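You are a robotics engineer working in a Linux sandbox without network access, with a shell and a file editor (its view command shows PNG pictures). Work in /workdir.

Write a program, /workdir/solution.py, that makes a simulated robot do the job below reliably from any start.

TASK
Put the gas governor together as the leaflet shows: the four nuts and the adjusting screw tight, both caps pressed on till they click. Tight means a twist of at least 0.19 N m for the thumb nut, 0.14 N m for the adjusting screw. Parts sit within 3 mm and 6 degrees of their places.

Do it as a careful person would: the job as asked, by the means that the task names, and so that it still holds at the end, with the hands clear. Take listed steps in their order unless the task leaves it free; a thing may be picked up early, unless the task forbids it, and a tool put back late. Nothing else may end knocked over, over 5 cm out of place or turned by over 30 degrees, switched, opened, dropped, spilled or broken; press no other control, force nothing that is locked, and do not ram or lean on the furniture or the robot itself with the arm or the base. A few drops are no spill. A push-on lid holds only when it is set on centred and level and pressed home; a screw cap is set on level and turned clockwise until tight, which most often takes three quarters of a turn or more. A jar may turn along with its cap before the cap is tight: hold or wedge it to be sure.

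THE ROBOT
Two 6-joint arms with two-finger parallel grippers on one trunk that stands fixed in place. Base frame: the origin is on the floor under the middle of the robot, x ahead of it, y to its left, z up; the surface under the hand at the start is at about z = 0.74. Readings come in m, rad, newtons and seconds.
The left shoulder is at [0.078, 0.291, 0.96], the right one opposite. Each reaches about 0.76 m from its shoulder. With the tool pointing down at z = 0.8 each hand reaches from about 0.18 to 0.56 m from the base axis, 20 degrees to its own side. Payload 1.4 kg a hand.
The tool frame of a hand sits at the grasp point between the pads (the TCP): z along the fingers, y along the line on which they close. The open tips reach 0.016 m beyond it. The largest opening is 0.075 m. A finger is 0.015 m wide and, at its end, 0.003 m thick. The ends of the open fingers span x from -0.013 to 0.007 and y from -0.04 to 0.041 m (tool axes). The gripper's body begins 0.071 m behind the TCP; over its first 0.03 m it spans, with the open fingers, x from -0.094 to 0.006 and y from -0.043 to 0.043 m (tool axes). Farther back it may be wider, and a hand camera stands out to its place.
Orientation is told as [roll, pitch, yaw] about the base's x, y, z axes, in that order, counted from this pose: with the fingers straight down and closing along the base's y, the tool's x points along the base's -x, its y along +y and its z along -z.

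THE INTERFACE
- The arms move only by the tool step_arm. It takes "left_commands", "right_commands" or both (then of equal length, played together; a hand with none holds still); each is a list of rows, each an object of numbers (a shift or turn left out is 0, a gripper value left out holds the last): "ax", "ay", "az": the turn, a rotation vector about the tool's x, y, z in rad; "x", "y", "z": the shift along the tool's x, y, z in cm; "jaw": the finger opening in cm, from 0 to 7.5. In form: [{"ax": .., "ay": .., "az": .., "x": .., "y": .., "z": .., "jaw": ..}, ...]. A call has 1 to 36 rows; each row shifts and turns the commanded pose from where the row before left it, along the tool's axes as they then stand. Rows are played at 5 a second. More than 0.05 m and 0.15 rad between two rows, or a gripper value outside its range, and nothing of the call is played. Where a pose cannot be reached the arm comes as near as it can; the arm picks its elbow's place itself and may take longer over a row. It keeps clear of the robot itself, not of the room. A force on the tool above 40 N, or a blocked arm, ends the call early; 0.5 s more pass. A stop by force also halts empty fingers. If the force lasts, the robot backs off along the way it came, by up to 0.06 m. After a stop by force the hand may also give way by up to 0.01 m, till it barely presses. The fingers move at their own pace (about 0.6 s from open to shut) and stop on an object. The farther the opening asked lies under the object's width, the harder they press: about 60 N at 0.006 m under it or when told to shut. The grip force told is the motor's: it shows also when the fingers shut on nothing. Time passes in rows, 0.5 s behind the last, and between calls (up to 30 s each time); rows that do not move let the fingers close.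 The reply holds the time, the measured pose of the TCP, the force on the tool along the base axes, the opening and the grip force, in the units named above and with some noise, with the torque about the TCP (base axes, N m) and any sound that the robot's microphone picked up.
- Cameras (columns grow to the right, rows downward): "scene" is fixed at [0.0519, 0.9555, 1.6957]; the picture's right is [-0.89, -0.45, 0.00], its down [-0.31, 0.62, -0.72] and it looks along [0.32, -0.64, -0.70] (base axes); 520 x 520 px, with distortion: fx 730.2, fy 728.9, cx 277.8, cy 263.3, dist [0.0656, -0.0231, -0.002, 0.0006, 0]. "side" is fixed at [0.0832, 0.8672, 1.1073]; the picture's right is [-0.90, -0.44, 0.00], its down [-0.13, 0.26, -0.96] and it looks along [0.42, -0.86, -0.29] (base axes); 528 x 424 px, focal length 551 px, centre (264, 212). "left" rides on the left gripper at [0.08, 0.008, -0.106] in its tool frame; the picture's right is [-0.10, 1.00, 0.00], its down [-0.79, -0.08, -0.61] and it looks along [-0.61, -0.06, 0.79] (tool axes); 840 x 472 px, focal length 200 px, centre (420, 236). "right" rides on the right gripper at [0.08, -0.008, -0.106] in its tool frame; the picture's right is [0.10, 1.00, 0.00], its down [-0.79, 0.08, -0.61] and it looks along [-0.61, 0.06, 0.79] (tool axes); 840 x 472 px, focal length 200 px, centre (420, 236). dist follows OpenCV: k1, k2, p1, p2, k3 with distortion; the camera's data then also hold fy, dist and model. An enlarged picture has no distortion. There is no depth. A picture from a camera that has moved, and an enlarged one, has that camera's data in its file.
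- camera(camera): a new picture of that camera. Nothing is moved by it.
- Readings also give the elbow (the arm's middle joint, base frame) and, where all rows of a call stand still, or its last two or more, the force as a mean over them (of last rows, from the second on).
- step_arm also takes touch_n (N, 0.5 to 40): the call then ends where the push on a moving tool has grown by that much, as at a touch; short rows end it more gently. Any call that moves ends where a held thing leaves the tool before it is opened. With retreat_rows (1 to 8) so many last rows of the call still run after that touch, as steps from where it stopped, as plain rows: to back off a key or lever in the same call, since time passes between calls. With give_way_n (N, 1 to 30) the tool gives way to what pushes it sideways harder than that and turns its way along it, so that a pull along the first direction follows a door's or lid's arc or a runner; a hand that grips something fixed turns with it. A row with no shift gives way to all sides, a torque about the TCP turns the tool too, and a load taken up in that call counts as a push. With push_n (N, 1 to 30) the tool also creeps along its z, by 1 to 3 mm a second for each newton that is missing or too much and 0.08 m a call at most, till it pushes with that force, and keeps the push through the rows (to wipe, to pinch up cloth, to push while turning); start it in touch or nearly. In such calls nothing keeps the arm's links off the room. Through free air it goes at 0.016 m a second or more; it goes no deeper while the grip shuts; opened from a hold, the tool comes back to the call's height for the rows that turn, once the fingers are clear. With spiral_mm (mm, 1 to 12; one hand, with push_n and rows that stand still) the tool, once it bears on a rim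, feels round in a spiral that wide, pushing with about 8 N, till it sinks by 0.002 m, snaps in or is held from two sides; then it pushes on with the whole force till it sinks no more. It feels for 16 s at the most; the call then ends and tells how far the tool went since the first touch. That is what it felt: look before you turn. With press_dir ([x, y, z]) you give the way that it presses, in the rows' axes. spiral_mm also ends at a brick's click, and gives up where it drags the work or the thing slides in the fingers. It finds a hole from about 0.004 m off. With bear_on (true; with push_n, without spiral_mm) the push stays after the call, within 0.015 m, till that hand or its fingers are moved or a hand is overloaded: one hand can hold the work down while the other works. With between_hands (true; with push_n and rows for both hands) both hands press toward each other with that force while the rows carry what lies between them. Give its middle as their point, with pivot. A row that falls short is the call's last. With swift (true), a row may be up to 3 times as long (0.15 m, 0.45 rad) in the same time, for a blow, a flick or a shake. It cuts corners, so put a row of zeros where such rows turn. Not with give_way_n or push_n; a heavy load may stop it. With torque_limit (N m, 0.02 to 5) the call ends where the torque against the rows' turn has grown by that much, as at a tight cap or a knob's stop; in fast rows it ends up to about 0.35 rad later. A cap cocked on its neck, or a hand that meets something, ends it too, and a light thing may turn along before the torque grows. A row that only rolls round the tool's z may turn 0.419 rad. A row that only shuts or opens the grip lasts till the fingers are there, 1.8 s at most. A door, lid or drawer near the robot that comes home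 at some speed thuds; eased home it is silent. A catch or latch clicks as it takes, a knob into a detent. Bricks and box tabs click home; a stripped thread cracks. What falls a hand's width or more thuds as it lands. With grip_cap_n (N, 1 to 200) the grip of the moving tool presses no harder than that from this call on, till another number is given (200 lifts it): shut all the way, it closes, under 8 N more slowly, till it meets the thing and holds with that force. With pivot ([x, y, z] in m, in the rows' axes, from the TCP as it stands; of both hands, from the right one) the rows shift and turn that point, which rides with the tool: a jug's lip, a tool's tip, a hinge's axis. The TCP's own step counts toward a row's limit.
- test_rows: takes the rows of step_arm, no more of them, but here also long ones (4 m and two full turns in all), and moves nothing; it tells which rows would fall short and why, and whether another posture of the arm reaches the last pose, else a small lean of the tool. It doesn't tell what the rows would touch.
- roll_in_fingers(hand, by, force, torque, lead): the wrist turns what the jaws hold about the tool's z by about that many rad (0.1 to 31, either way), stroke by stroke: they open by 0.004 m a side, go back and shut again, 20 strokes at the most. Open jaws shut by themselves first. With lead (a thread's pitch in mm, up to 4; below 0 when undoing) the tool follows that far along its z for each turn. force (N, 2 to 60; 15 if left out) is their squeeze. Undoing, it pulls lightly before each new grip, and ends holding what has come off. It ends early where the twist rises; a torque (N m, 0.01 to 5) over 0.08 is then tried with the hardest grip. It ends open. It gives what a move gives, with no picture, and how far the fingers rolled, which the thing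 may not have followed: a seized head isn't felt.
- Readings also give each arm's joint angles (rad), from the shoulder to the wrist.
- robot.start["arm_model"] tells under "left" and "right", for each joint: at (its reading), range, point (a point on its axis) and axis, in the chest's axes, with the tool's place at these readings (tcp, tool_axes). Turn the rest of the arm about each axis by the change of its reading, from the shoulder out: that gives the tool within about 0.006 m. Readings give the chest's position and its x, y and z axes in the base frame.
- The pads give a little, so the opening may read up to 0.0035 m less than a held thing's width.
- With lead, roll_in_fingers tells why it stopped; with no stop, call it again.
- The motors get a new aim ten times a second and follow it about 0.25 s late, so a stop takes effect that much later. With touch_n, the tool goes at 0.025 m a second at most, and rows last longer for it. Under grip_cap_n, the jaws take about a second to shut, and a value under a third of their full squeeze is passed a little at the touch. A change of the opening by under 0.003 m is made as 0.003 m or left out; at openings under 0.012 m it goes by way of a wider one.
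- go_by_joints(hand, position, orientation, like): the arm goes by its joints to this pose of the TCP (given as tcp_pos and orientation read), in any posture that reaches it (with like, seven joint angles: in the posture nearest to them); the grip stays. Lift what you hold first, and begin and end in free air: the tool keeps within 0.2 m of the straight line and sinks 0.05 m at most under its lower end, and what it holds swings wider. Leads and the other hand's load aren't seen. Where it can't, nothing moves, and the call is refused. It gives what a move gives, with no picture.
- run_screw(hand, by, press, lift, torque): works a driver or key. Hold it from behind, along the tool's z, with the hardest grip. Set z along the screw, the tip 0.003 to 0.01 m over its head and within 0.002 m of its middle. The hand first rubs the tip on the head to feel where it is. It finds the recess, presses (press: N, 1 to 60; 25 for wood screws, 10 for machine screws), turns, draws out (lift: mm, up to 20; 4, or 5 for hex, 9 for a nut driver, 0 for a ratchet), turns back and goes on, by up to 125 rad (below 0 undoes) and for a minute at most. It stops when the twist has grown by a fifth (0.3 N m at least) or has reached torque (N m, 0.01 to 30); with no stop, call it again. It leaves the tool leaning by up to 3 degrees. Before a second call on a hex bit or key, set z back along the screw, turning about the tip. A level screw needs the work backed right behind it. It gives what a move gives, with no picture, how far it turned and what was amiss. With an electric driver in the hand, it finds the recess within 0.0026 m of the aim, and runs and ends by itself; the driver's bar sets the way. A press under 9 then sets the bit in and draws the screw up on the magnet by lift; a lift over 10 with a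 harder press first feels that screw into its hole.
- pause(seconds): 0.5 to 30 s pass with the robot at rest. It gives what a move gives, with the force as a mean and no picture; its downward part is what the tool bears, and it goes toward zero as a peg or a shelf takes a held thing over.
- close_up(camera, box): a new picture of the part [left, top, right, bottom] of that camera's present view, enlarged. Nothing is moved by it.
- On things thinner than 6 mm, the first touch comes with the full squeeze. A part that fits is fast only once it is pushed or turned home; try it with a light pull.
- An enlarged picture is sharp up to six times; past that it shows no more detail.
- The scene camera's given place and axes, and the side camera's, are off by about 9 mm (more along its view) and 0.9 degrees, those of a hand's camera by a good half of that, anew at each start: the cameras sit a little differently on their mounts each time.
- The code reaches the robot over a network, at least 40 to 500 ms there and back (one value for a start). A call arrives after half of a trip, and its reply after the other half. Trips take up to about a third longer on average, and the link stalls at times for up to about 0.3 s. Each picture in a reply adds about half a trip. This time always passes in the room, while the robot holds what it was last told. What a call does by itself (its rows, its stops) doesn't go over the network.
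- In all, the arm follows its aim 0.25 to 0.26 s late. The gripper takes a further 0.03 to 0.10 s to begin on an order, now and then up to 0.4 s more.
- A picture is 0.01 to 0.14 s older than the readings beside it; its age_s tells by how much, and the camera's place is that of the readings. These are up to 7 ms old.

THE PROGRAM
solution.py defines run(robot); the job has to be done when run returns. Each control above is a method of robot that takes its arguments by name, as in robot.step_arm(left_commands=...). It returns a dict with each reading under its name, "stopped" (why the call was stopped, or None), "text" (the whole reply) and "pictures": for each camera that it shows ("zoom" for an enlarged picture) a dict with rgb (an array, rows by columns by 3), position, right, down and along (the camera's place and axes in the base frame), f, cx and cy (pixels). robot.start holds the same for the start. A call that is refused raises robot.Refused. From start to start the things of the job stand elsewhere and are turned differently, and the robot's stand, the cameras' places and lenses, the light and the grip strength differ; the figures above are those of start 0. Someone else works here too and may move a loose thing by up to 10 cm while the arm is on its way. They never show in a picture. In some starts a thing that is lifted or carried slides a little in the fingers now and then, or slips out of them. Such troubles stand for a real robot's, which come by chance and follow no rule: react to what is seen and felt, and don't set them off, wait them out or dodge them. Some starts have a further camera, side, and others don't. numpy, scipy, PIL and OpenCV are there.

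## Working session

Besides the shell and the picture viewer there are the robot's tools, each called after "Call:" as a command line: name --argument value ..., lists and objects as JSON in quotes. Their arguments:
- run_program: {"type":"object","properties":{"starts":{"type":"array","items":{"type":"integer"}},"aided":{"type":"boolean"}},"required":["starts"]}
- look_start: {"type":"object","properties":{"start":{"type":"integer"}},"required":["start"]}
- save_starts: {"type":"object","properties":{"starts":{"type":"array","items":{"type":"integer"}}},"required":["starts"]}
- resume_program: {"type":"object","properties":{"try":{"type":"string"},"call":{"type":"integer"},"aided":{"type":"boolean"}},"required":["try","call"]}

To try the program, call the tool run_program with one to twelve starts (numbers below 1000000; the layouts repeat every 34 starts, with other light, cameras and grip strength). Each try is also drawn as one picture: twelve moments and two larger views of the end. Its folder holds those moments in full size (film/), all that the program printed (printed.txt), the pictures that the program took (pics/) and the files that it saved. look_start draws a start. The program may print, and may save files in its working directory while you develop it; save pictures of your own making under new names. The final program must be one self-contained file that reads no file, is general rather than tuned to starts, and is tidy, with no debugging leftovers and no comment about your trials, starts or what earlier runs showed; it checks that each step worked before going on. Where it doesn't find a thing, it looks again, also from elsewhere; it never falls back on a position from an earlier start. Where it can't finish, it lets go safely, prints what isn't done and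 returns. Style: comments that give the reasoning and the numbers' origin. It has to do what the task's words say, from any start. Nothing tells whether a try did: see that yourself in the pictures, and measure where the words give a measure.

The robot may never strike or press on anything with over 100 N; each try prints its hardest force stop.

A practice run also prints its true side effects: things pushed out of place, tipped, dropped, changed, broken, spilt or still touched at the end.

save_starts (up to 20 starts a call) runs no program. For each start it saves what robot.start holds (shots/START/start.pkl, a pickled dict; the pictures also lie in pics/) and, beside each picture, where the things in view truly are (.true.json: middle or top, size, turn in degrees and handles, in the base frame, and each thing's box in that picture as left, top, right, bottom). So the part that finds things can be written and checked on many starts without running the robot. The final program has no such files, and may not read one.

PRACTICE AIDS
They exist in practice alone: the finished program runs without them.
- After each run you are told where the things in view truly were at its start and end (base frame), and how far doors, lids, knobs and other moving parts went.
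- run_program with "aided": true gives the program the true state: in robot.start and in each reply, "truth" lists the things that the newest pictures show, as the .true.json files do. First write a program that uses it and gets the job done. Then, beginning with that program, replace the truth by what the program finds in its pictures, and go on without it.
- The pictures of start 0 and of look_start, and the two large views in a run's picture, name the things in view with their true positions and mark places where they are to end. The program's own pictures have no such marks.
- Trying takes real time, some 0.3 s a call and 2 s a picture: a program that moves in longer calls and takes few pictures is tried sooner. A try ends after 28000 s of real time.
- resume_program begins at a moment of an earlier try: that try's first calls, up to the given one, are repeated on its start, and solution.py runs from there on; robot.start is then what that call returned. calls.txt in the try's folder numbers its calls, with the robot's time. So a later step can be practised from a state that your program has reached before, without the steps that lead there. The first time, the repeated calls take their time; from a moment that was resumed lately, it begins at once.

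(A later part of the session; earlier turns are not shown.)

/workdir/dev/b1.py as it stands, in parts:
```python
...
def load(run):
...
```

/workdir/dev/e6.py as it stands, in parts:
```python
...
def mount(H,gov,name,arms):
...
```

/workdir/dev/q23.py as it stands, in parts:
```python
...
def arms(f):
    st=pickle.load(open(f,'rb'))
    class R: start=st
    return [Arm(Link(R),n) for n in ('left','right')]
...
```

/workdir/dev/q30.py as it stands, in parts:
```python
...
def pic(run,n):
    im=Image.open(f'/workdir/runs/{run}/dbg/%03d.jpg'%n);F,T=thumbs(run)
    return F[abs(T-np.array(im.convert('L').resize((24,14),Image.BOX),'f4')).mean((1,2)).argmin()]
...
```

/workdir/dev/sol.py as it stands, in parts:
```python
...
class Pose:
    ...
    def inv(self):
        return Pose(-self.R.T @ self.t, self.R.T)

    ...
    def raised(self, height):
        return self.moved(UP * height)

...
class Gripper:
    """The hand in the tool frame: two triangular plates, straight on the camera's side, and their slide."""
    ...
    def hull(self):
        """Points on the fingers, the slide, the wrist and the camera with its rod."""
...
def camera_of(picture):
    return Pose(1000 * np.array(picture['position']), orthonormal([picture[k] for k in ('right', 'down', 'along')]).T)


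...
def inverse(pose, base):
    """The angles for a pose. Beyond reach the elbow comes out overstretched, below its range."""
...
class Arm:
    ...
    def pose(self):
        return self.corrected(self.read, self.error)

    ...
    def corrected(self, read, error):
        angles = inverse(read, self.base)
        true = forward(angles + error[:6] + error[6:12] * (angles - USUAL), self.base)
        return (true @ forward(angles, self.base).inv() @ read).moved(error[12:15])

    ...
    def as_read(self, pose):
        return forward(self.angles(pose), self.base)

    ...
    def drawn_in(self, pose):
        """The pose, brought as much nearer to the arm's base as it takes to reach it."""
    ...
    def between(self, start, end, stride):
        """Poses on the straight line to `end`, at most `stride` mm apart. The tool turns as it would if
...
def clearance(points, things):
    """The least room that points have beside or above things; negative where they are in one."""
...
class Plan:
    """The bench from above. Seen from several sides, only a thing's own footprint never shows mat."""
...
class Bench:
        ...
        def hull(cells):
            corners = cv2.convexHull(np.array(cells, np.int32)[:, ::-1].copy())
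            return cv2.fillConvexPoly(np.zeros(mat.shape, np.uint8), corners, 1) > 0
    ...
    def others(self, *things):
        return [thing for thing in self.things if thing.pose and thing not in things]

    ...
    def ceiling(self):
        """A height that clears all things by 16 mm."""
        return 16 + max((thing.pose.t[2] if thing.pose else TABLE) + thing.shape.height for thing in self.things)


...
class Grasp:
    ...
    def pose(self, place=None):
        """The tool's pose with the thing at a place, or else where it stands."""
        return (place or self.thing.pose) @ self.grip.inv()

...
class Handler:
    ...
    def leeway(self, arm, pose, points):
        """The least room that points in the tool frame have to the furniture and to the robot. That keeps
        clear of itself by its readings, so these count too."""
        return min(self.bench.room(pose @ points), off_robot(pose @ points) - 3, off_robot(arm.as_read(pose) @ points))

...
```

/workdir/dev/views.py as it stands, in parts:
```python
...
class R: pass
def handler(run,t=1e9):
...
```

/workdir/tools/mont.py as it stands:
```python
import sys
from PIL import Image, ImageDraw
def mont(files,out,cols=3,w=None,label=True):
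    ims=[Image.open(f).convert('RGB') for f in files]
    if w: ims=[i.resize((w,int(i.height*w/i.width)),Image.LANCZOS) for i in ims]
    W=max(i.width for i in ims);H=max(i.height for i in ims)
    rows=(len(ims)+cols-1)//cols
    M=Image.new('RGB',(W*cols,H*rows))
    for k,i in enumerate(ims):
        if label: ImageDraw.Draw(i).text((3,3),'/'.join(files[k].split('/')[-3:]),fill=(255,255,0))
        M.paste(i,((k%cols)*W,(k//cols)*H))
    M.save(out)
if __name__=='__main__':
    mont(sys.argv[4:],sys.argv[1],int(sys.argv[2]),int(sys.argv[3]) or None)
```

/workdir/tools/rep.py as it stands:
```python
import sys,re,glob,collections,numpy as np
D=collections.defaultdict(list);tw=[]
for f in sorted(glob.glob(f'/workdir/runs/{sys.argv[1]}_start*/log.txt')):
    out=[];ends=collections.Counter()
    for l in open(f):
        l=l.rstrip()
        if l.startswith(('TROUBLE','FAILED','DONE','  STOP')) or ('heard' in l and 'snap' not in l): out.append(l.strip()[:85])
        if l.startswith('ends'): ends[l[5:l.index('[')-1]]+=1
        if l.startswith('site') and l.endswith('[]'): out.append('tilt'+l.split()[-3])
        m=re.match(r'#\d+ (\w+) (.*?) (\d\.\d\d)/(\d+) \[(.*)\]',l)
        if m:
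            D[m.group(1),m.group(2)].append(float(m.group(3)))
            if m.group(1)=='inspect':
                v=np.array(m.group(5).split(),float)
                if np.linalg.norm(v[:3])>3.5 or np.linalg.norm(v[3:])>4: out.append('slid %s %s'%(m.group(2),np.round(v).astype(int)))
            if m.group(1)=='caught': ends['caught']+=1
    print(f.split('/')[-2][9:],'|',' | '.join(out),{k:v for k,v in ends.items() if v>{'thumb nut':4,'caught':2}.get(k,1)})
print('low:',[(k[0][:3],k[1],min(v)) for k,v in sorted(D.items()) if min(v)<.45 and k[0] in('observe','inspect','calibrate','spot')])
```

Call:
run_program --starts '[190,186,181,193,199,200,201,211,30,20,175,148]' --aided true

```text
start 190: the program ran to its end; ended at 2156 s after 1421 calls; force stops 0; side effects: none; picture: runs/075_start190/film.png
truly, at the start (base frame, m): governor body middle [0.595, 0.141, 0.775], turned -85.0 degrees; filter ring middle [0.466, 0.394, 0.756], turned 134.0 degrees; valve spindle middle [0.708, 0.087, 0.762], turned 127.0 degrees; diaphragm middle [0.4, 0.182, 0.75], turned -147.0 degrees; spring middle [0.63, 0.26, 0.759], turned 54.0 degrees; spring button middle [0.7, 0.319, 0.747], turned -37.0 degrees; governor cover middle [0.498, -0.026, 0.775], turned -89.0 degrees; thumb nut middle [0.471, 0.312, 0.746], turned -175.0 degrees; thumb nut middle [0.355, 0.053, 0.746], turned 82.0 degrees; thumb nut middle [0.381, -0.103, 0.746], turned -55.0 degrees; thumb nut middle [0.371, -0.052, 0.746], turned 172.0 degrees; adjusting screw middle [0.485, -0.119, 0.752], turned 52.0 degrees; dust cap middle [0.567, -0.19, 0.753], turned 138.0 degrees; test point cap middle [0.526, 0.246, 0.749], turned 94.0 degrees; swirl disc middle [0.545,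 0.77, 0.791], turned -90.0 degrees
truly, at the end (base frame, m): governor body middle [0.398, 0.484, 0.775], turned 27.0 degrees; filter ring middle [0.398, 0.483, 0.768], turned 144.0 degrees; valve spindle middle [0.398, 0.483, 0.774], turned 169.0 degrees; diaphragm middle [0.397, 0.484, 0.796], turned -63.0 degrees; spring middle [0.397, 0.484, 0.819], turned 81.0 degrees; spring button middle [0.398, 0.484, 0.84], turned -16.0 degrees; governor cover middle [0.398, 0.484, 0.823], turned -63.0 degrees; thumb nut middle [0.381, 0.431, 0.8], turned 82.0 degrees; thumb nut middle [0.414, 0.536, 0.8], turned 164.0 degrees; thumb nut middle [0.45, 0.467, 0.8], turned -163.0 degrees; thumb nut middle [0.345, 0.501, 0.8], turned 4.0 degrees; adjusting screw middle [0.398, 0.484, 0.861], turned -142.0 degrees; dust cap middle [0.398, 0.484, 0.864], turned -115.0 degrees; test point cap middle [0.454, 0.513, 0.792], turned 81.0 degrees

start 186: the program ran to its end; ended at 1997 s after 1404 calls; force stops 0; side effects: none; picture: runs/075_start186/film.png
truly, at the start (base frame, m): governor body middle [0.575, -0.03, 0.775], turned 170.0 degrees; filter ring middle [0.553, 0.184, 0.756], turned -93.0 degrees; valve spindle middle [0.441, 0.169, 0.762], turned 67.0 degrees; diaphragm middle [0.378, 0.008, 0.75], turned -94.0 degrees; spring middle [0.653, 0.077, 0.759], turned -59.0 degrees; spring button middle [0.585, 0.083, 0.747], turned 172.0 degrees; governor cover middle [0.536, -0.213, 0.775], turned 96.0 degrees; thumb nut middle [0.323, -0.197, 0.746], turned -53.0 degrees; thumb nut middle [0.397, -0.144, 0.746], turned -145.0 degrees; thumb nut middle [0.409, -0.089, 0.746], turned -137.0 degrees; thumb nut middle [0.337, -0.147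, 0.746], turned -154.0 degrees; adjusting screw middle [0.617, -0.298, 0.752], turned -89.0 degrees; dust cap middle [0.448, -0.38, 0.753], turned -30.0 degrees; test point cap middle [0.525, 0.136, 0.749], turned -160.0 degrees; swirl disc middle [0.495, 0.62, 0.791], turned -90.0 degrees; swirl disc rest middle [0.495, 0.62, 0.745], turned -90.0 degrees
truly, at the end (base frame, m): governor body middle [0.445, -0.248, 0.775], turned 7.0 degrees; filter ring middle [0.445, -0.248, 0.768], turned -168.0 degrees; valve spindle middle [0.445, -0.248, 0.774], turned -4.0 degrees; diaphragm middle [0.445, -0.248, 0.796], turned -83.0 degrees; spring middle [0.445, -0.248, 0.819], turned -124.0 degrees; spring button middle [0.445, -0.249, 0.84], turned 115.0 degrees; governor cover middle [0.446, -0.249, 0.823], turned 97.0 degrees; thumb nut middle [0.48, -0.205, 0.8], turned -85.0 degrees; thumb nut middle [0.402, -0.214, 0.8], turned -97.0 degrees; thumb nut middle [0.489, -0.282, 0.8], turned 117.0 degrees; thumb nut middle [0.411, -0.291, 0.8], turned 58.0 degrees; adjusting screw middle [0.446, -0.249, 0.861], turned -108.0 degrees; dust cap middle [0.446, -0.249, 0.864], turned -7.0 degrees; test point cap middle [0.509, -0.24, 0.792], turned 139.0 degrees; swirl disc middle [0.495, 0.62, 0.791], turned -90.0 degrees; swirl disc rest middle [0.495, 0.62, 0.745], turned -90.0 degrees

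start 181: the program ran to its end; ended at 2166 s after 1540 calls; force stops 0; side effects: none; picture: runs/075_start181/film.png
truly, at the start (base frame, m): governor body middle [0.538, -0.13, 0.775], turned 159.0 degrees; filter ring middle [0.341, 0.322, 0.756], turned -119.0 degrees; valve spindle middle [0.309, 0.128, 0.762], turned 11.0 degrees; diaphragm middle [0.534, 0.193, 0.75], turned 155.0 degrees; spring middle [0.393, 0.161, 0.759], turned -136.0 degrees; spring button middle [0.42, 0.069, 0.747], turned 36.0 degrees; governor cover middle [0.361, -0.198, 0.775], turned -144.0 degrees; thumb nut middle [0.347, 0.004, 0.746], turned 104.0 degrees; thumb nut middle [0.571, -0.437, 0.746], turned -6.0 degrees; thumb nut middle [0.46, -0.384, 0.746], turned 62.0 degrees; thumb nut middle [0.44, -0.315, 0.746], turned -176.0 degrees; adjusting screw middle [0.633, -0.289, 0.752], turned -157.0 degrees; dust cap middle [0.57, 0.031, 0.753], turned 174.0 degrees; test point cap middle [0.434, -0.013, 0.749], turned 123.0 degrees; swirl disc middle [0.495, 0.62, 0.791], turned -90.0 degrees; swirl disc rest middle [0.495, 0.62, 0.745], turned -90.0 degrees
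truly, at the end (base frame, m): governor body middle [0.343, -0.023, 0.775], turned 89.0 degrees; filter ring middle [0.342, -0.022, 0.768], turned -175.0 degrees; valve spindle middle [0.343, -0.023, 0.774], turned -8.0 degrees; diaphragm middle [0.342, -0.023, 0.796], turned -90.0 degrees; spring middle [0.341, -0.023, 0.819], turned -166.0 degrees; spring button middle [0.342, -0.024, 0.84], turned 16.0 degrees; governor cover middle [0.342, -0.023, 0.823], turned 179.0 degrees; thumb nut middle [0.381, -0.063, 0.8], turned 16.0 degrees; thumb nut middle [0.382, 0.015, 0.8], turned 121.0 degrees; thumb nut middle [0.303, -0.062, 0.8], turned -89.0 degrees; thumb nut middle [0.304, 0.016, 0.8], turned -88.0 degrees; adjusting screw middle [0.342, -0.023, 0.861], turned -114.0 degrees; dust cap middle [0.342, -0.023, 0.865], turned 150.0 degrees; test point cap middle [0.343, 0.041, 0.793], turned -109.0 degrees; swirl disc middle [0.495, 0.62, 0.791], turned -90.0 degrees; swirl disc rest middle [0.495, 0.62, 0.745], turned -90.0 degrees

start 193: the program ran to its end; ended at 2375 s after 1604 calls; force stops 0; side effects: none; picture: runs/075_start193/film.png
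truly, at the start (base frame, m): governor body middle [0.478, 0.17, 0.775], turned -92.0 degrees; filter ring middle [0.281, 0.233, 0.756], turned -116.0 degrees; valve spindle middle [0.451, 0.32, 0.762], turned 150.0 degrees; diaphragm middle [0.434, 0.567, 0.75], turned 68.0 degrees; spring middle [0.459, 0.432, 0.759], turned 2.0 degrees; spring button middle [0.322, 0.373, 0.747], turned -57.0 degrees; governor cover middle [0.487, 0.0, 0.775], turned 17.0 degrees; thumb nut middle [0.324, 0.159, 0.746], turned 72.0 degrees; thumb nut middle [0.363, 0.216, 0.746], turned 25.0 degrees; thumb nut middle [0.396, -0.162, 0.746], turned -13.0 degrees; thumb nut middle [0.372, 0.064, 0.746], turned -22.0 degrees; adjusting screw middle [0.263, -0.041, 0.752], turned -179.0 degrees; dust cap middle [0.592, 0.224, 0.753], turned 77.0 degrees; test point cap middle [0.359, 0.425, 0.749], turned 78.0 degrees
truly, at the end (base frame, m): governor body middle [0.328, -0.018, 0.775], turned -45.0 degrees; filter ring middle [0.329, -0.017, 0.768], turned -146.0 degrees; valve spindle middle [0.329, -0.017, 0.774], turned 99.0 degrees; diaphragm middle [0.329, -0.017, 0.796], turned 45.0 degrees; spring middle [0.328, -0.017, 0.819], turned -67.0 degrees; spring button middle [0.329, -0.017, 0.84], turned -123.0 degrees; governor cover middle [0.327, -0.018, 0.823], turned 45.0 degrees; thumb nut middle [0.383, -0.018, 0.8], turned 87.0 degrees; thumb nut middle [0.273, -0.017, 0.8], turned -135.0 degrees; thumb nut middle [0.328, 0.038, 0.8], turned 18.0 degrees; thumb nut middle [0.328, -0.073, 0.8], turned 160.0 degrees; adjusting screw middle [0.327, -0.018, 0.861], turned -61.0 degrees; dust cap middle [0.327, -0.018, 0.864], turned 39.0 degrees; test point cap middle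 [0.373, -0.063, 0.792], turned 0.0 degrees

start 199: the program ran to its end; ended at 1966 s after 1584 calls; force stops 0; side effects: none; picture: runs/075_start199/film.png
truly, at the start (base frame, m): governor body middle [0.533, 0.083, 0.775], turned -179.0 degrees; filter ring middle [0.634, -0.03, 0.756], turned -70.0 degrees; valve spindle middle [0.335, 0.113, 0.762], turned -28.0 degrees; diaphragm middle [0.609, 0.396, 0.75], turned -15.0 degrees; spring middle [0.357, 0.314, 0.759], turned 48.0 degrees; spring button middle [0.681, 0.094, 0.747], turned 68.0 degrees; governor cover middle [0.522, -0.091, 0.775], turned 34.0 degrees; thumb nut middle [0.602, 0.183, 0.746], turned 74.0 degrees; thumb nut middle [0.415, 0.225, 0.746], turned 29.0 degrees; thumb nut middle [0.329, -0.14, 0.746], turned -178.0 degrees; thumb nut middle [0.399, -0.104, 0.746], turned -161.0 degrees; adjusting screw middle [0.515, -0.255, 0.752], turned 169.0 degrees; dust cap middle [0.355, -0.204, 0.753], turned -118.0 degrees; test point cap middle [0.498, 0.363, 0.749], turned -179.0 degrees
truly, at the end (base frame, m): governor body middle [0.353, 0.009, 0.775], turned 0.0 degrees; filter ring middle [0.353, 0.009, 0.768], turned -22.0 degrees; valve spindle middle [0.353, 0.009, 0.774], turned -43.0 degrees; diaphragm middle [0.353, 0.009, 0.796], turned 0.0 degrees; spring middle [0.353, 0.009, 0.819], turned -6.0 degrees; spring button middle [0.353, 0.009, 0.84], turned 35.0 degrees; governor cover middle [0.353, 0.009, 0.823], turned 0.0 degrees; thumb nut middle [0.392, -0.031, 0.8], turned 8.0 degrees; thumb nut middle [0.392, 0.047, 0.8], turned 35.0 degrees; thumb nut middle [0.314, -0.03, 0.8], turned -168.0 degrees; thumb nut middle [0.314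, 0.048, 0.8], turned -96.0 degrees; adjusting screw middle [0.353, 0.009, 0.861], turned -93.0 degrees; dust cap middle [0.353, 0.009, 0.865], turned -92.0 degrees; test point cap middle [0.417, 0.008, 0.793], turned 157.0 degrees; swirl disc middle [0.495, 0.72, 0.791], turned -90.0 degrees; swirl disc rest middle [0.495, 0.72, 0.745], turned -90.0 degrees

start 200: the program ran to its end; ended at 2663 s after 1506 calls; force stops 0; side effects: none; picture: runs/075_start200/film.png
truly, at the start (base frame, m): governor body middle [0.404, 0.208, 0.775], turned 174.0 degrees; filter ring middle [0.218, 0.191, 0.756], turned 120.0 degrees; valve spindle middle [0.456, 0.559, 0.762], turned -87.0 degrees; diaphragm middle [0.389, 0.385, 0.75], turned -34.0 degrees; spring middle [0.5, 0.507, 0.759], turned 147.0 degrees; spring button middle [0.429, 0.501, 0.747], turned 52.0 degrees; governor cover middle [0.48, 0.06, 0.775], turned -180.0 degrees; thumb nut middle [0.317, -0.095, 0.746], turned 174.0 degrees; thumb nut middle [0.548, -0.136, 0.746], turned -14.0 degrees; thumb nut middle [0.381, -0.062, 0.746], turned 52.0 degrees; thumb nut middle [0.247, -0.074, 0.746], turned 117.0 degrees; adjusting screw middle [0.465, -0.071, 0.752], turned 161.0 degrees; dust cap middle [0.367, 0.093, 0.753], turned -145.0 degrees; test point cap middle [0.293, 0.112, 0.749], turned -171.0 degrees; governor leaflet middle [0.717, 0.21, 0.873], turned -90.0 degrees
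truly, at the end (base frame, m): governor body middle [0.338, 0.033, 0.775], turned 45.0 degrees; filter ring middle [0.338, 0.034, 0.768], turned 154.0 degrees; valve spindle middle [0.338, 0.033, 0.774], turned -91.0 degrees; diaphragm middle [0.338, 0.033, 0.796], turned -45.0 degrees; spring middle [0.338, 0.033, 0.819], turned 165.0 degrees; spring button middle [0.337, 0.033, 0.84], turned -22.0 degrees; governor cover middle [0.338, 0.034, 0.823], turned 45.0 degrees; thumb nut middle [0.338, -0.022, 0.8], turned 82.0 degrees; thumb nut middle [0.393, 0.033, 0.8], turned -87.0 degrees; thumb nut middle [0.283, 0.033, 0.8], turned 155.0 degrees; thumb nut middle [0.338, 0.088, 0.8], turned -158.0 degrees; adjusting screw middle [0.338, 0.034, 0.861], turned -118.0 degrees; dust cap middle [0.338, 0.033, 0.865], turned -175.0 degrees; test point cap middle [0.383, 0.078, 0.792], turned -38.0 degrees; swirl disc middle [0.395, 0.82, 0.791], turned -90.0 degrees

start 201: the program ran to its end; ended at 2198 s after 1726 calls; force stops 1, the hardest at 40 N; side effects: none; picture: runs/075_start201/film.png
truly, at the start (base frame, m): governor body middle [0.514, 0.176, 0.775], turned -80.0 degrees; filter ring middle [0.58, 0.47, 0.756], turned 2.0 degrees; valve spindle middle [0.4, 0.122, 0.762], turned 133.0 degrees; diaphragm middle [0.421, 0.392, 0.75], turned -135.0 degrees; spring middle [0.296, 0.253, 0.759], turned 8.0 degrees; spring button middle [0.405, 0.249, 0.747], turned -171.0 degrees; governor cover middle [0.585, -0.041, 0.775], turned 139.0 degrees; thumb nut middle [0.638, 0.199, 0.746], turned -52.0 degrees; thumb nut middle [0.298, -0.05, 0.746], turned -65.0 degrees; thumb nut middle [0.376, -0.08, 0.746], turned 19.0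 degrees; thumb nut middle [0.445, -0.007, 0.746], turned -96.0 degrees; adjusting screw middle [0.337, -0.194, 0.752], turned -161.0 degrees; dust cap middle [0.48, -0.218, 0.753], turned 81.0 degrees; test point cap middle [0.651, 0.104, 0.749], turned 12.0 degrees
truly, at the end (base frame, m): governor body middle [0.34, 0.028, 0.775], turned -46.0 degrees; filter ring middle [0.339, 0.027, 0.768], turned -68.0 degrees; valve spindle middle [0.34, 0.027, 0.774], turned 112.0 degrees; diaphragm middle [0.34, 0.027, 0.796], turned 134.0 degrees; spring middle [0.34, 0.027, 0.819], turned -30.0 degrees; spring button middle [0.34, 0.027, 0.84], turned 147.0 degrees; governor cover middle [0.34, 0.028, 0.823], turned 134.0 degrees; thumb nut middle [0.339, -0.028, 0.8], turned -109.0 degrees; thumb nut middle [0.395, 0.027, 0.8], turned -59.0 degrees; thumb nut middle [0.285, 0.028, 0.8], turned -31.0 degrees; thumb nut middle [0.341, 0.083, 0.8], turned -124.0 degrees; adjusting screw middle [0.34, 0.028, 0.861], turned -133.0 degrees; dust cap middle [0.34, 0.028, 0.865], turned 119.0 degrees; test point cap middle [0.384, -0.019, 0.792], turned -16.0 degrees

start 211: the program ran to its end; ended at 1852 s after 1511 calls; force stops 0; side effects: none; picture: runs/075_start211/film.png
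truly, at the start (base frame, m): governor body middle [0.4, 0.222, 0.775], turned 82.0 degrees; filter ring middle [0.421, -0.173, 0.756], turned -100.0 degrees; valve spindle middle [0.46, 0.065, 0.762], turned 25.0 degrees; diaphragm middle [0.563, 0.265, 0.75], turned -167.0 degrees; spring middle [0.282, 0.241, 0.759], turned -97.0 degrees; spring button middle [0.4, 0.076, 0.747], turned -71.0 degrees; governor cover middle [0.317, -0.317, 0.775], turned -168.0 degrees; thumb nut middle [0.455, -0.079, 0.746], turned 56.0 degrees; thumb nut middle [0.532, -0.154, 0.746], turned -5.0 degrees; thumb nut middle [0.529, 0.022, 0.746], turned 93.0 degrees; thumb nut middle [0.558, -0.328, 0.746], turned 78.0 degrees; adjusting screw middle [0.36, -0.049, 0.752], turned -90.0 degrees; dust cap middle [0.288, -0.169, 0.753], turned -107.0 degrees; test point cap middle [0.307, 0.344, 0.749], turned -157.0 degrees
truly, at the end (base frame, m): governor body middle [0.399, 0.222, 0.775], turned 81.0 degrees; filter ring middle [0.399, 0.221, 0.768], turned -32.0 degrees; valve spindle middle [0.398, 0.221, 0.774], turned 127.0 degrees; diaphragm middle [0.398, 0.221, 0.796], turned 171.0 degrees; spring middle [0.397, 0.221, 0.819], turned -88.0 degrees; spring button middle [0.397, 0.221, 0.84], turned -58.0 degrees; governor cover middle [0.398, 0.221, 0.823], turned -99.0 degrees; thumb nut middle [0.431, 0.177, 0.8], turned 28.0 degrees; thumb nut middle [0.354, 0.189, 0.8], turned -168.0 degrees; thumb nut middle [0.366, 0.266, 0.8], turned -160.0 degrees; thumb nut middle [0.443, 0.254, 0.8], turned -146.0 degrees; adjusting screw middle [0.398, 0.221, 0.861], turned 0.0 degrees; dust cap middle [0.398, 0.221, 0.864], turned -51.0 degrees; test point cap middle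 [0.409, 0.285, 0.792], turned -88.0 degrees; swirl disc middle [0.445, 0.67, 0.791], turned -90.0 degrees; swirl disc rest middle [0.445, 0.67, 0.745], turned -90.0 degrees

start 30: the program ran to its end; ended at 1960 s after 1357 calls; force stops 0; side effects: none; picture: runs/075_start30/film.png
truly, at the start (base frame, m): governor body middle [0.404, 0.208, 0.775], turned 174.0 degrees; filter ring middle [0.218, 0.191, 0.756], turned 120.0 degrees; valve spindle middle [0.456, 0.559, 0.762], turned -87.0 degrees; diaphragm middle [0.389, 0.385, 0.75], turned -34.0 degrees; spring middle [0.5, 0.507, 0.759], turned 147.0 degrees; spring button middle [0.429, 0.501, 0.747], turned 52.0 degrees; governor cover middle [0.48, 0.06, 0.775], turned -180.0 degrees; thumb nut middle [0.317, -0.095, 0.746], turned 174.0 degrees; thumb nut middle [0.548, -0.136, 0.746], turned -14.0 degrees; thumb nut middle [0.381, -0.062, 0.746], turned 52.0 degrees; thumb nut middle [0.247, -0.074, 0.746], turned 117.0 degrees; adjusting screw middle [0.465, -0.071, 0.752], turned 161.0 degrees; dust cap middle [0.367, 0.093, 0.753], turned -145.0 degrees; test point cap middle [0.293, 0.112, 0.749], turned -171.0 degrees; governor leaflet middle [0.717, 0.21, 0.873], turned -90.0 degrees
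truly, at the end (base frame, m): governor body middle [0.405, 0.221, 0.775], turned -12.0 degrees; filter ring middle [0.404, 0.221, 0.768], turned -173.0 degrees; valve spindle middle [0.404, 0.221, 0.774], turned -59.0 degrees; diaphragm middle [0.405, 0.221, 0.796], turned -13.0 degrees; spring middle [0.405, 0.221, 0.819], turned -163.0 degrees; spring button middle [0.405, 0.221, 0.84], turned 9.0 degrees; governor cover middle [0.404, 0.222, 0.823], turned 78.0 degrees; thumb nut middle [0.358, 0.192, 0.8], turned 26.0 degrees; thumb nut middle [0.435, 0.175, 0.8], turned -18.0 degrees; thumb nut middle [0.375, 0.268, 0.8], turned -180.0 degrees; thumb nut middle [0.451, 0.251, 0.8], turned 174.0 degrees; adjusting screw middle [0.404, 0.222, 0.861], turned -91.0 degrees; dust cap middle [0.404, 0.222, 0.864], turned -123.0 degrees; test point cap middle [0.467, 0.208, 0.792], turned -145.0 degrees

start 20: the program ran to its end; ended at 1895 s after 1461 calls; force stops 0; side effects: none; picture: runs/075_start20/film.png
truly, at the start (base frame, m): governor body middle [0.595, 0.141, 0.775], turned -85.0 degrees; filter ring middle [0.466, 0.394, 0.756], turned 134.0 degrees; valve spindle middle [0.708, 0.087, 0.762], turned 127.0 degrees; diaphragm middle [0.4, 0.182, 0.75], turned -147.0 degrees; spring middle [0.63, 0.26, 0.759], turned 54.0 degrees; spring button middle [0.7, 0.319, 0.747], turned -37.0 degrees; governor cover middle [0.498, -0.026, 0.775], turned -89.0 degrees; thumb nut middle [0.471, 0.312, 0.746], turned -175.0 degrees; thumb nut middle [0.355, 0.053, 0.746], turned 82.0 degrees; thumb nut middle [0.381, -0.103, 0.746], turned -55.0 degrees; thumb nut middle [0.371, -0.052, 0.746], turned 172.0 degrees; adjusting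 screw middle [0.485, -0.119, 0.752], turned 52.0 degrees; dust cap middle [0.567, -0.19, 0.753], turned 138.0 degrees; test point cap middle [0.526, 0.246, 0.749], turned 94.0 degrees; swirl disc middle [0.545, 0.77, 0.791], turned -90.0 degrees
truly, at the end (base frame, m): governor body middle [0.396, 0.483, 0.775], turned 27.0 degrees; filter ring middle [0.395, 0.483, 0.768], turned 145.0 degrees; valve spindle middle [0.396, 0.483, 0.774], turned 170.0 degrees; diaphragm middle [0.396, 0.483, 0.796], turned -62.0 degrees; spring middle [0.395, 0.483, 0.819], turned 81.0 degrees; spring button middle [0.395, 0.483, 0.84], turned -16.0 degrees; governor cover middle [0.395, 0.484, 0.823], turned -63.0 degrees; thumb nut middle [0.379, 0.43, 0.8], turned 83.0 degrees; thumb nut middle [0.412, 0.535, 0.8], turned 162.0 degrees; thumb nut middle [0.448, 0.466, 0.8], turned -158.0 degrees; thumb nut middle [0.343, 0.499, 0.8], turned 7.0 degrees; adjusting screw middle [0.395, 0.484, 0.861], turned 141.0 degrees; dust cap middle [0.395, 0.484, 0.864], turned -119.0 degrees; test point cap middle [0.452, 0.512, 0.792], turned 82.0 degrees

start 175: the program ran to its end; ended at 1994 s after 1605 calls; force stops 0; side effects: none; picture: runs/075_start175/film.png
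truly, at the start (base frame, m): governor body middle [0.55, -0.053, 0.775], turned 17.0 degrees; filter ring middle [0.411, 0.129, 0.756], turned 14.0 degrees; valve spindle middle [0.331, 0.251, 0.762], turned 90.0 degrees; diaphragm middle [0.597, 0.346, 0.75], turned 25.0 degrees; spring middle [0.427, -0.032, 0.759], turned -90.0 degrees; spring button middle [0.474, 0.175, 0.747], turned 38.0 degrees; governor cover middle [0.406, -0.317, 0.775], turned -86.0 degrees; thumb nut middle [0.375, 0.016, 0.746], turned -91.0 degrees; thumb nut middle [0.524, -0.164, 0.746], turned 37.0 degrees; thumb nut middle [0.632, -0.237, 0.746], turned 114.0 degrees; thumb nut middle [0.304, -0.02, 0.746], turned 117.0 degrees; adjusting screw middle [0.53, 0.104, 0.752], turned -108.0 degrees; dust cap middle [0.517, -0.232, 0.753], turned 75.0 degrees; test point cap middle [0.359, 0.14, 0.749], turned 130.0 degrees
truly, at the end (base frame, m): governor body middle [0.434, 0.317, 0.775], turned 91.0 degrees; filter ring middle [0.434, 0.318, 0.768], turned 45.0 degrees; valve spindle middle [0.434, 0.318, 0.774], turned 105.0 degrees; diaphragm middle [0.434, 0.317, 0.796], turned 91.0 degrees; spring middle [0.434, 0.318, 0.819], turned 48.0 degrees; spring button middle [0.434, 0.317, 0.84], turned 59.0 degrees; governor cover middle [0.434, 0.317, 0.823], turned 1.0 degrees; thumb nut middle [0.474, 0.279, 0.8], turned -147.0 degrees; thumb nut middle [0.396, 0.277, 0.8], turned -113.0 degrees; thumb nut middle [0.472, 0.357, 0.8], turned 39.0 degrees; thumb nut middle [0.394, 0.355, 0.8], turned -125.0 degrees; adjusting screw middle [0.434, 0.317, 0.861], turned 28.0 degrees; dust cap middle [0.434, 0.317, 0.864], turned 110.0 degrees; test point cap middle [0.433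, 0.381, 0.792], turned -112.0 degrees; swirl disc middle [0.495, 0.62, 0.791], turned -90.0 degrees; swirl disc rest middle [0.495, 0.62, 0.745], turned -90.0 degrees

start 148: the program ran to its end; ended at 2322 s after 1624 calls; force stops 0; side effects: none; picture: runs/075_start148/film.png
truly, at the start (base frame, m): governor body middle [0.656, 0.026, 0.775], turned -71.0 degrees; filter ring middle [0.474, 0.124, 0.756], turned 72.0 degrees; valve spindle middle [0.577, 0.228, 0.762], turned -171.0 degrees; diaphragm middle [0.341, 0.329, 0.75], turned -129.0 degrees; spring middle [0.338, 0.103, 0.759], turned -164.0 degrees; spring button middle [0.515, 0.297, 0.747], turned -172.0 degrees; governor cover middle [0.405, -0.046, 0.775], turned 111.0 degrees; thumb nut middle [0.45, 0.265, 0.746], turned -46.0 degrees; thumb nut middle [0.303, 0.037, 0.746], turned -55.0 degrees; thumb nut middle [0.484, -0.14, 0.746], turned -119.0 degrees; thumb nut middle [0.575, -0.071, 0.746], turned -49.0 degrees; adjusting screw middle [0.663, -0.168, 0.752], turned -19.0 degrees; dust cap middle [0.598, -0.145, 0.753], turned 148.0 degrees; test point cap middle [0.223, 0.21, 0.749], turned -58.0 degrees; swirl disc middle [0.053, 0.506, 0.791], turned -45.0 degrees; parts bin middle [0.41, 0.608, 0.8], turned -49.0 degrees
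truly, at the end (base frame, m): governor body middle [0.36, -0.008, 0.775], turned -6.0 degrees; filter ring middle [0.361, -0.007, 0.768], turned 36.0 degrees; valve spindle middle [0.36, -0.008, 0.774], turned 82.0 degrees; diaphragm middle [0.36, -0.007, 0.796], turned -96.0 degrees; spring middle [0.36, -0.007, 0.819], turned 159.0 degrees; spring button middle [0.361, -0.007, 0.84], turned -170.0 degrees; governor cover middle [0.36, -0.008, 0.823], turned 84.0 degrees; thumb nut middle [0.317, -0.042, 0.8], turned 162.0 degrees; thumb nut middle [0.403, 0.027, 0.8], turned -8.0 degrees; thumb nut middle [0.326, 0.035, 0.8], turned -63.0 degrees; thumb nut middle [0.395, -0.05, 0.8], turned -140.0 degrees; adjusting screw middle [0.36, -0.008, 0.861], turned 14.0 degrees; dust cap middle [0.36, -0.008, 0.864], turned 176.0 degrees; test point cap middle [0.424, -0.014, 0.792], turned 66.0 degrees; swirl disc middle [0.053, 0.506, 0.791], turned -45.0 degrees; parts bin middle [0.41, 0.608, 0.8], turned -49.0 degrees
```

```bash
cd /workdir && python3 tools/rep.py 075 | sed 's/stopped in row [0-9]* ([a-z]* hand): the held thing left the tool; the commanded p*/SLIP/g; s/>> t[0-9]* stops so far[^|]*| //g' | cut -c1-700; grep -n -B22 -A6 "passed its limit" runs/075_start201/log.txt | grep -v "stops so far" | cut -c1-200; grep -l leant runs/075*/log.txt
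```

```text
148 | tilt48 | slid body [ 3 -1  1  1  1  0] | slid body [ -4   0   9   4 -12   1] | TROUBLE the valve spindle is not in the fingers 467.4 | DONE 2314.9 real 1842 {'filter ring': 2}
175 | tilt30 | slid diaphragm [ 0  0  0 -1  1  4] | >> t632 heard: thud | STOP t632 SLIP | TROUBLE the cover is not in the fingers 633.1 | STOP t1375 SLIP| TROUBLE the thumb nut is not in the fingers 1375.9 | DONE 1988.8 real 1711 {}
181 | TROUBLE the cover is not where it was 246.1 | tilt0 | DONE 2158.4 real 1822 {'filter ring': 2}
186 | tilt37 | slid body [ -5   0   7  -2 -10  -1] | slid spring [1 0 1 0 5 0] | DONE 1991.7 real 1727 {}
190 | tilt22 | DONE 2150.3 real 1818 {'filter ring': 3}
193 | TROUBLE the adjusting screw is not where it was 223.4 | tilt0 | slid body [ 3 -1  2  0  3  1] | STOP t1818 SLIP | TROUBLE the adjusting screw is not in the fingers 1819.0 | DONE 2367.5 real 1966 {'filter ring': 5}
199 | tilt0 | STOP t1703 SLIP | TROUBLE the test point cap is not in the fingers 1703.8 | DONE 1959.8 real 1697 {}
20 | tilt22 | TROUBLE the adjusting screw is not where it was 1495.5 | DONE 1890.2 real 1652 {}
200 | TROUBLE the dust cap is not where it was 273.9 | tilt0 | STOP t2365 SLIP | TROUBLE the test point cap is not in the fingers 2366.3 | slid dust cap [ 0  0  4  0 -2  0] | DONE 2654.3 real 2122 {}
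201 | tilt0 | STOP t1435 SLIP | TROUBLE the thumb nut is not in the fingers 1435.9 | STOP t1523 SLIP | TROUBLE the thumb nut is not in the fingers 1524.4 | STOP t1620 stopped in row 9 (left hand): the force on the tool passed its limit at 40 | TROUBLE the left arm was stopped on its way 1621.4 | slid test point cap [ 2  1 -3 -3 -1  0] | DONE 2191.1 real 1893 {'cover': 7}
211 | slid thumb nut [1 0 0 0 4 0] | DONE 1847.0 real 1633 {}
30 | tilt0 | slid body [ 5 -1  2  0  5  2] | TROUBLE the thumb nut is not where it was 676.6 | DONE 1954.2 real 1808 {}
low: [('ins', 'body', 0.31), ('ins', 'diaphragm', 0.4), ('ins', 'test point cap', 0.28), ('obs', 'adjusting screw', 0.02), ('obs', 'body', 0.3), ('obs', 'dust cap', 0.03), ('obs', 'spring', 0.44), ('obs', 'thumb nut', 0.02), ('spo', 'body', 0.27)]
459-STEP thumb nut 1502.8
460-shift thumb nut [634.80 200.59] [470.00 205.00] 0 0 left 30
461-#180 observe thumb nut 0.69/141 [0.50 2.62 0.45 0.00]
462-#181 observe thumb nut 0.68/141 [-0.39 -0.94  0.34 -0.00]
463-t1516 l lower p [629.94 203.55 762.43] F [-0.60  0.20  0.50] w36.0 g0 
464-t1519 l shut p [630.91 202.75 762.35] F [-1.20 -0.30  0.00] w22.7 g29 
465-#182 inspect thumb nut 0.65/109 [-0.43 -0.18 -1.56  0.09  0.38 -0.05]
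466-  STOP t1523 stopped in row 5 (left hand): the held thing left the tool; the commanded pose is now the measured one
467-TROUBLE the thumb nut is not in the fingers 1524.4
468-#183 examine thumb nut 0.11/157 [ 713.13 -321.94  740.39    0.04    0.00    0.11]
469-#184 examine thumb nut 0.00/126 [365.93 -33.22 739.16   0.03   0.00   0.00]
470-#185 examine thumb nut 0.72/163 [631.39 208.01 752.15  89.52   0.26   0.72]
471-surveyed 1594.5 [('adjusting screw', [335.0, -193.0]), ('dust cap', [483.0, -219.0]), ('test point cap', [653.0, 102.0]), ('body', [339.0, 28.0]), ('thumb nut', [631.0, 208.0])]
472-STEP thumb nut 1594.5
473-shift thumb nut [631.39 208.01] [466.89 199.29] 90 90 left 48
474-#186 observe thumb nut 0.57/201 [ 3.85 -1.69 -0.36  0.81]
475-#187 observe thumb nut 0.60/200 [-0.16 -1.43  0.22 -0.01]
476-t1608 l lower p [636.48 203.51 761.35] F [-3.40  0.60  0.60] w35.7 g0 
477-t1609 l lower p [633.95 203.31 758.00] F [ 3.80  1.30 -0.40] w35.7 g0 
478-t1614 l shut p [636.37 203.81 762.11] F [-4.40 -0.40  1.10] w23.1 g29 
479-#188 inspect thumb nut 0.63/190 [ 0.56  0.87 -2.15 -0.30 -0.04 -0.27]
481:  STOP t1620 stopped in row 9 (left hand): the force on the tool passed its limit at 40 N (the readings are from after the stop); the commanded pose is now the measured one
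483-TROUBLE the left arm was stopped on its way 1621.4
487-#189 inspect thumb nut 0.54/190 [ 0.28  0.02 -0.33  0.03  0.68  0.02]
```

```bash
cd /workdir && sed -n 479,505p runs/075_start201/log.txt | grep -v "stops so far" | cut -c1-220; grep -n " 16[12][0-9]\.[0-9] s" runs/075_start201/calls.txt | tr '\n' ';'; ls runs/075_start201/film runs/075_start201/state | tr '\n' ' '; cd dev; cat > q34.py <<'E'
from q30 import *
run='075_start201';H=handler(run,1600);arm=H.arms[0]
F=sorted(glob.glob(f'/workdir/runs/{run}/pics/*.png'),key=lambda f:int(os.path.basename(f).split('_')[0]))
i=F.index(pic(run,188))
for g in F[i-1:i+5]:
    p=json.load(open(g[:-3]+'json'));read=camera_of(p)@arm.mount0.inv();pose=arm.corrected(read,arm.error)
    print(os.path.basename(g),pose.t,'z',pose.R[:,2],'x',pose.R[:,0],inverse(read,arm.base),'cam',pose@arm.mount.t)
print(H.bench.ceiling(),[(t.name,t.pose.t) for t in H.bench.others()])
E
python3 q34.py
```

```text
#188 inspect thumb nut 0.63/190 [ 0.56  0.87 -2.15 -0.30 -0.04 -0.27]
  STOP t1620 stopped in row 9 (left hand): the force on the tool passed its limit at 40 N (the readings are from after the stop); the commanded pose is now the measured one
TROUBLE the left arm was stopped on its way 1621.4
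#189 inspect thumb nut 0.54/190 [ 0.28  0.02 -0.33  0.03  0.68  0.02]
t1632 l lower p [468.65 206.29 761.40] F [ 0.00 -0.60 -0.40] w23.1 g29 stopped in row 9 (left hand): the force on the tool changed 
t1634 l lower p [469.66 205.40 761.48] F [-0.40 -1.00 -0.10] w23.1 g29 stopped in row 3 (left hand): the force on the tool changed 
#190 observe thumb nut 0.56/201 [ 1.83  4.36 -0.51  0.46]
STEP thumb nut 1637.4
shift thumb nut [467.96 210.39] [466.89 199.29] 90 90 left 0
1263:1263 1610.7 s step_arm;1264:1264 1611.5 s step_arm;1265:1265 1612.3 s step_arm;1266:1266 1613.5 s step_arm;1267:1267 1614.8 s step_arm;1268:1268 1615.9 s pause;1269:1269 1616.0 s close_up;1270:1270 1617.7 s step_arm;1271:1271 1620.3 s step_arm;1272:1272 1621.4 s pause;1273:1273 1622.3 s step_arm;1274:1274 1625.3 s step_arm;1275:1275 1626.4 s pause;1276:1276 1626.5 s camera;1277:1277 1626.7 s close_up;1278:1278 1628.6 s step_arm;1279:1279 1629.4 s step_arm;runs/075_start201/film: 00_0s.png 01_67s.png 02_114s.png 03_220s.png 04_340s.png 05_577s.png 06_709s.png 07_968s.png 08_1200s.png 09_1644s.png 10_1920s.png 11_2198s.png  runs/075_start201/state: 0191.pkl 0229.pkl 0273.pkl 0356.pkl 0415.pkl 0492.pkl 0534.pkl 0580.pkl 0790.pkl 0969.pkl 1191.pkl 1410.pkl 1502.pkl 1594.pkl 1637.pkl 1876.pkl 2007.pkl 2113.pkl 1327_zoom.png [635.27 204.03 785.43] z [ 0.16 -0.73 -0.66] x [-0.15  0.65 -0.75] [-0.01  1.25  0.71  0.86 -0.80 -1.20] cam [612.73 343.05 794.42]
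1337_zoom.png [635.22 203.47 772.22] z [ 0.16 -0.73 -0.67] x [-0.15  0.65 -0.74] [-0.01  1.27  0.73  0.82 -0.79 -1.20] cam [612.69 342.42 782.26]
1344_left.png [468.52 206.48 915.37] z [ 0.73 -0.17 -0.66] x [-0.65  0.15 -0.75] [-0.24  0.03  2.25 -0.05  0.02  0.03] cam [333.73 247.30 924.40]
1345_zoom.png [468.52 206.48 915.37] z [ 0.73 -0.17 -0.66] x [-0.65  0.15 -0.75] [-0.24  0.03  2.25 -0.05  0.02  0.03] cam [333.73 247.30 924.40]
1354_zoom.png [467.70 206.53 794.80] z [ 0.74 -0.17 -0.66] x [-0.64  0.15 -0.76] [-0.24  0.39  2.45 -0.63  0.03  0.04] cam [332.56 246.48 802.42]
1358_left.png [477.80 206.84 897.64] z [ 0.01  0.00 -1.00] x [-0.98  0.22 -0.00] [-0.23  0.76  1.09  1.22  0.02  0.04] cam [ 394.61  233.51 1008.48]
876.3608947198695 [('adjusting screw', array([ 335.07, -193.45,  740.00])), ('dust cap', array([ 482.56, -218.54,  740.00])), ('test point cap', array([652.72, 102.11, 740.00])), ('body', array([339.05,  28.20, 741.36])), ('thumb nut', array([631.39, 208.01, 752.60]))]
```

```bash
cd /workdir/dev; cat >> q34.py <<'E'
H.bench.on_mat,H.bench.unblocked=[cv2.resize(m.astype('f4'),Plan.POINTS.shape[1::-1]) if m.shape!=Plan.POINTS.shape[:2] else m for m in (H.bench.on_mat,H.bench.unblocked)]
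def at(g):
    p=json.load(open(g[:-3]+'json'));return arm.corrected(camera_of(p)@arm.mount0.inv(),arm.error)
a,b=at(F[i]),at(F[i+1]);s=arm.drawn_in(a.raised(b.t[2]-a.t[2]));print(s.t)
for k,p in enumerate(arm.between(arm.as_read(s),arm.as_read(b),30),1):
    q=arm.corrected(p,arm.error);h=q@Gripper(24).hull()
    print(k,q.t,inverse(p,arm.base),'low',h[:,2].min().round(),'room',H.leeway(arm,q,Gripper(24).hull()).round(),clearance(h,[H.bench.body]).round())
E
python3 q34.py | tail -n +8; cd ..; python3 tools/mont.py /tmp/m1.png 2 600 runs/075_start201/film/09_1644s.png runs/075_start201/pics/1344_left.png
```

```text
[611.55 207.44 915.37]
1 [603.25 207.35 915.45] [-0.01  0.93  0.80  1.06 -0.75 -1.15] low 900.0 room 113.0 40.0
2 [595.01 207.28 915.51] [-0.03  0.85  0.94  0.97 -0.71 -1.08] low 900.0 room 121.0 40.0
3 [586.82 207.23 915.55] [-0.04  0.78  1.05  0.89 -0.66 -1.01] low 900.0 room 129.0 40.0
4 [578.69 207.18 915.57] [-0.05  0.72  1.16  0.82 -0.62 -0.94] low 899.0 room 137.0 40.0
5 [570.59 207.15 915.58] [-0.06  0.66  1.26  0.75 -0.57 -0.87] low 899.0 room 145.0 40.0
6 [562.54 207.12 915.59] [-0.07  0.60  1.35  0.68 -0.53 -0.81] low 899.0 room 153.0 40.0
7 [554.52 207.09 915.59] [-0.09  0.55  1.44  0.61 -0.48 -0.74] low 899.0 room 161.0 40.0
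8 [546.54 207.07 915.58] [-0.10  0.49  1.52  0.55 -0.44 -0.67] low 899.0 room 169.0 40.0
9 [538.60 207.04 915.58] [-0.11  0.44  1.61  0.48 -0.39 -0.60] low 899.0 room 177.0 40.0
10 [530.68 207.01 915.56] [-0.12  0.39  1.68  0.42 -0.35 -0.53] low 899.0 room 185.0 40.0
11 [522.80 206.98 915.55] [-0.14  0.34  1.76  0.36 -0.30 -0.46] low 899.0 room 191.0 40.0
12 [514.95 206.94 915.53] [-0.15  0.30  1.83  0.30 -0.26 -0.39] low 899.0 room 199.0 40.0
13 [507.13 206.89 915.50] [-0.16  0.25  1.91  0.24 -0.21 -0.32] low 899.0 room 207.0 40.0
14 [499.35 206.83 915.48] [-0.18  0.20  1.98  0.18 -0.17 -0.25] low 899.0 room 198.0 40.0
15 [491.59 206.76 915.45] [-0.19  0.16  2.05  0.12 -0.12 -0.18] low 899.0 room 187.0 40.0
16 [483.87 206.68 915.42] [-0.21  0.11  2.12  0.06 -0.08 -0.11] low 899.0 room 176.0 40.0
17 [476.18 206.58 915.39] [-0.22  0.07  2.18  0.00 -0.03 -0.04] low 900.0 room 165.0 40.0
18 [468.52 206.48 915.37] [-0.24  0.03  2.25 -0.05  0.02  0.03] low 900.0 room 156.0 40.0
```

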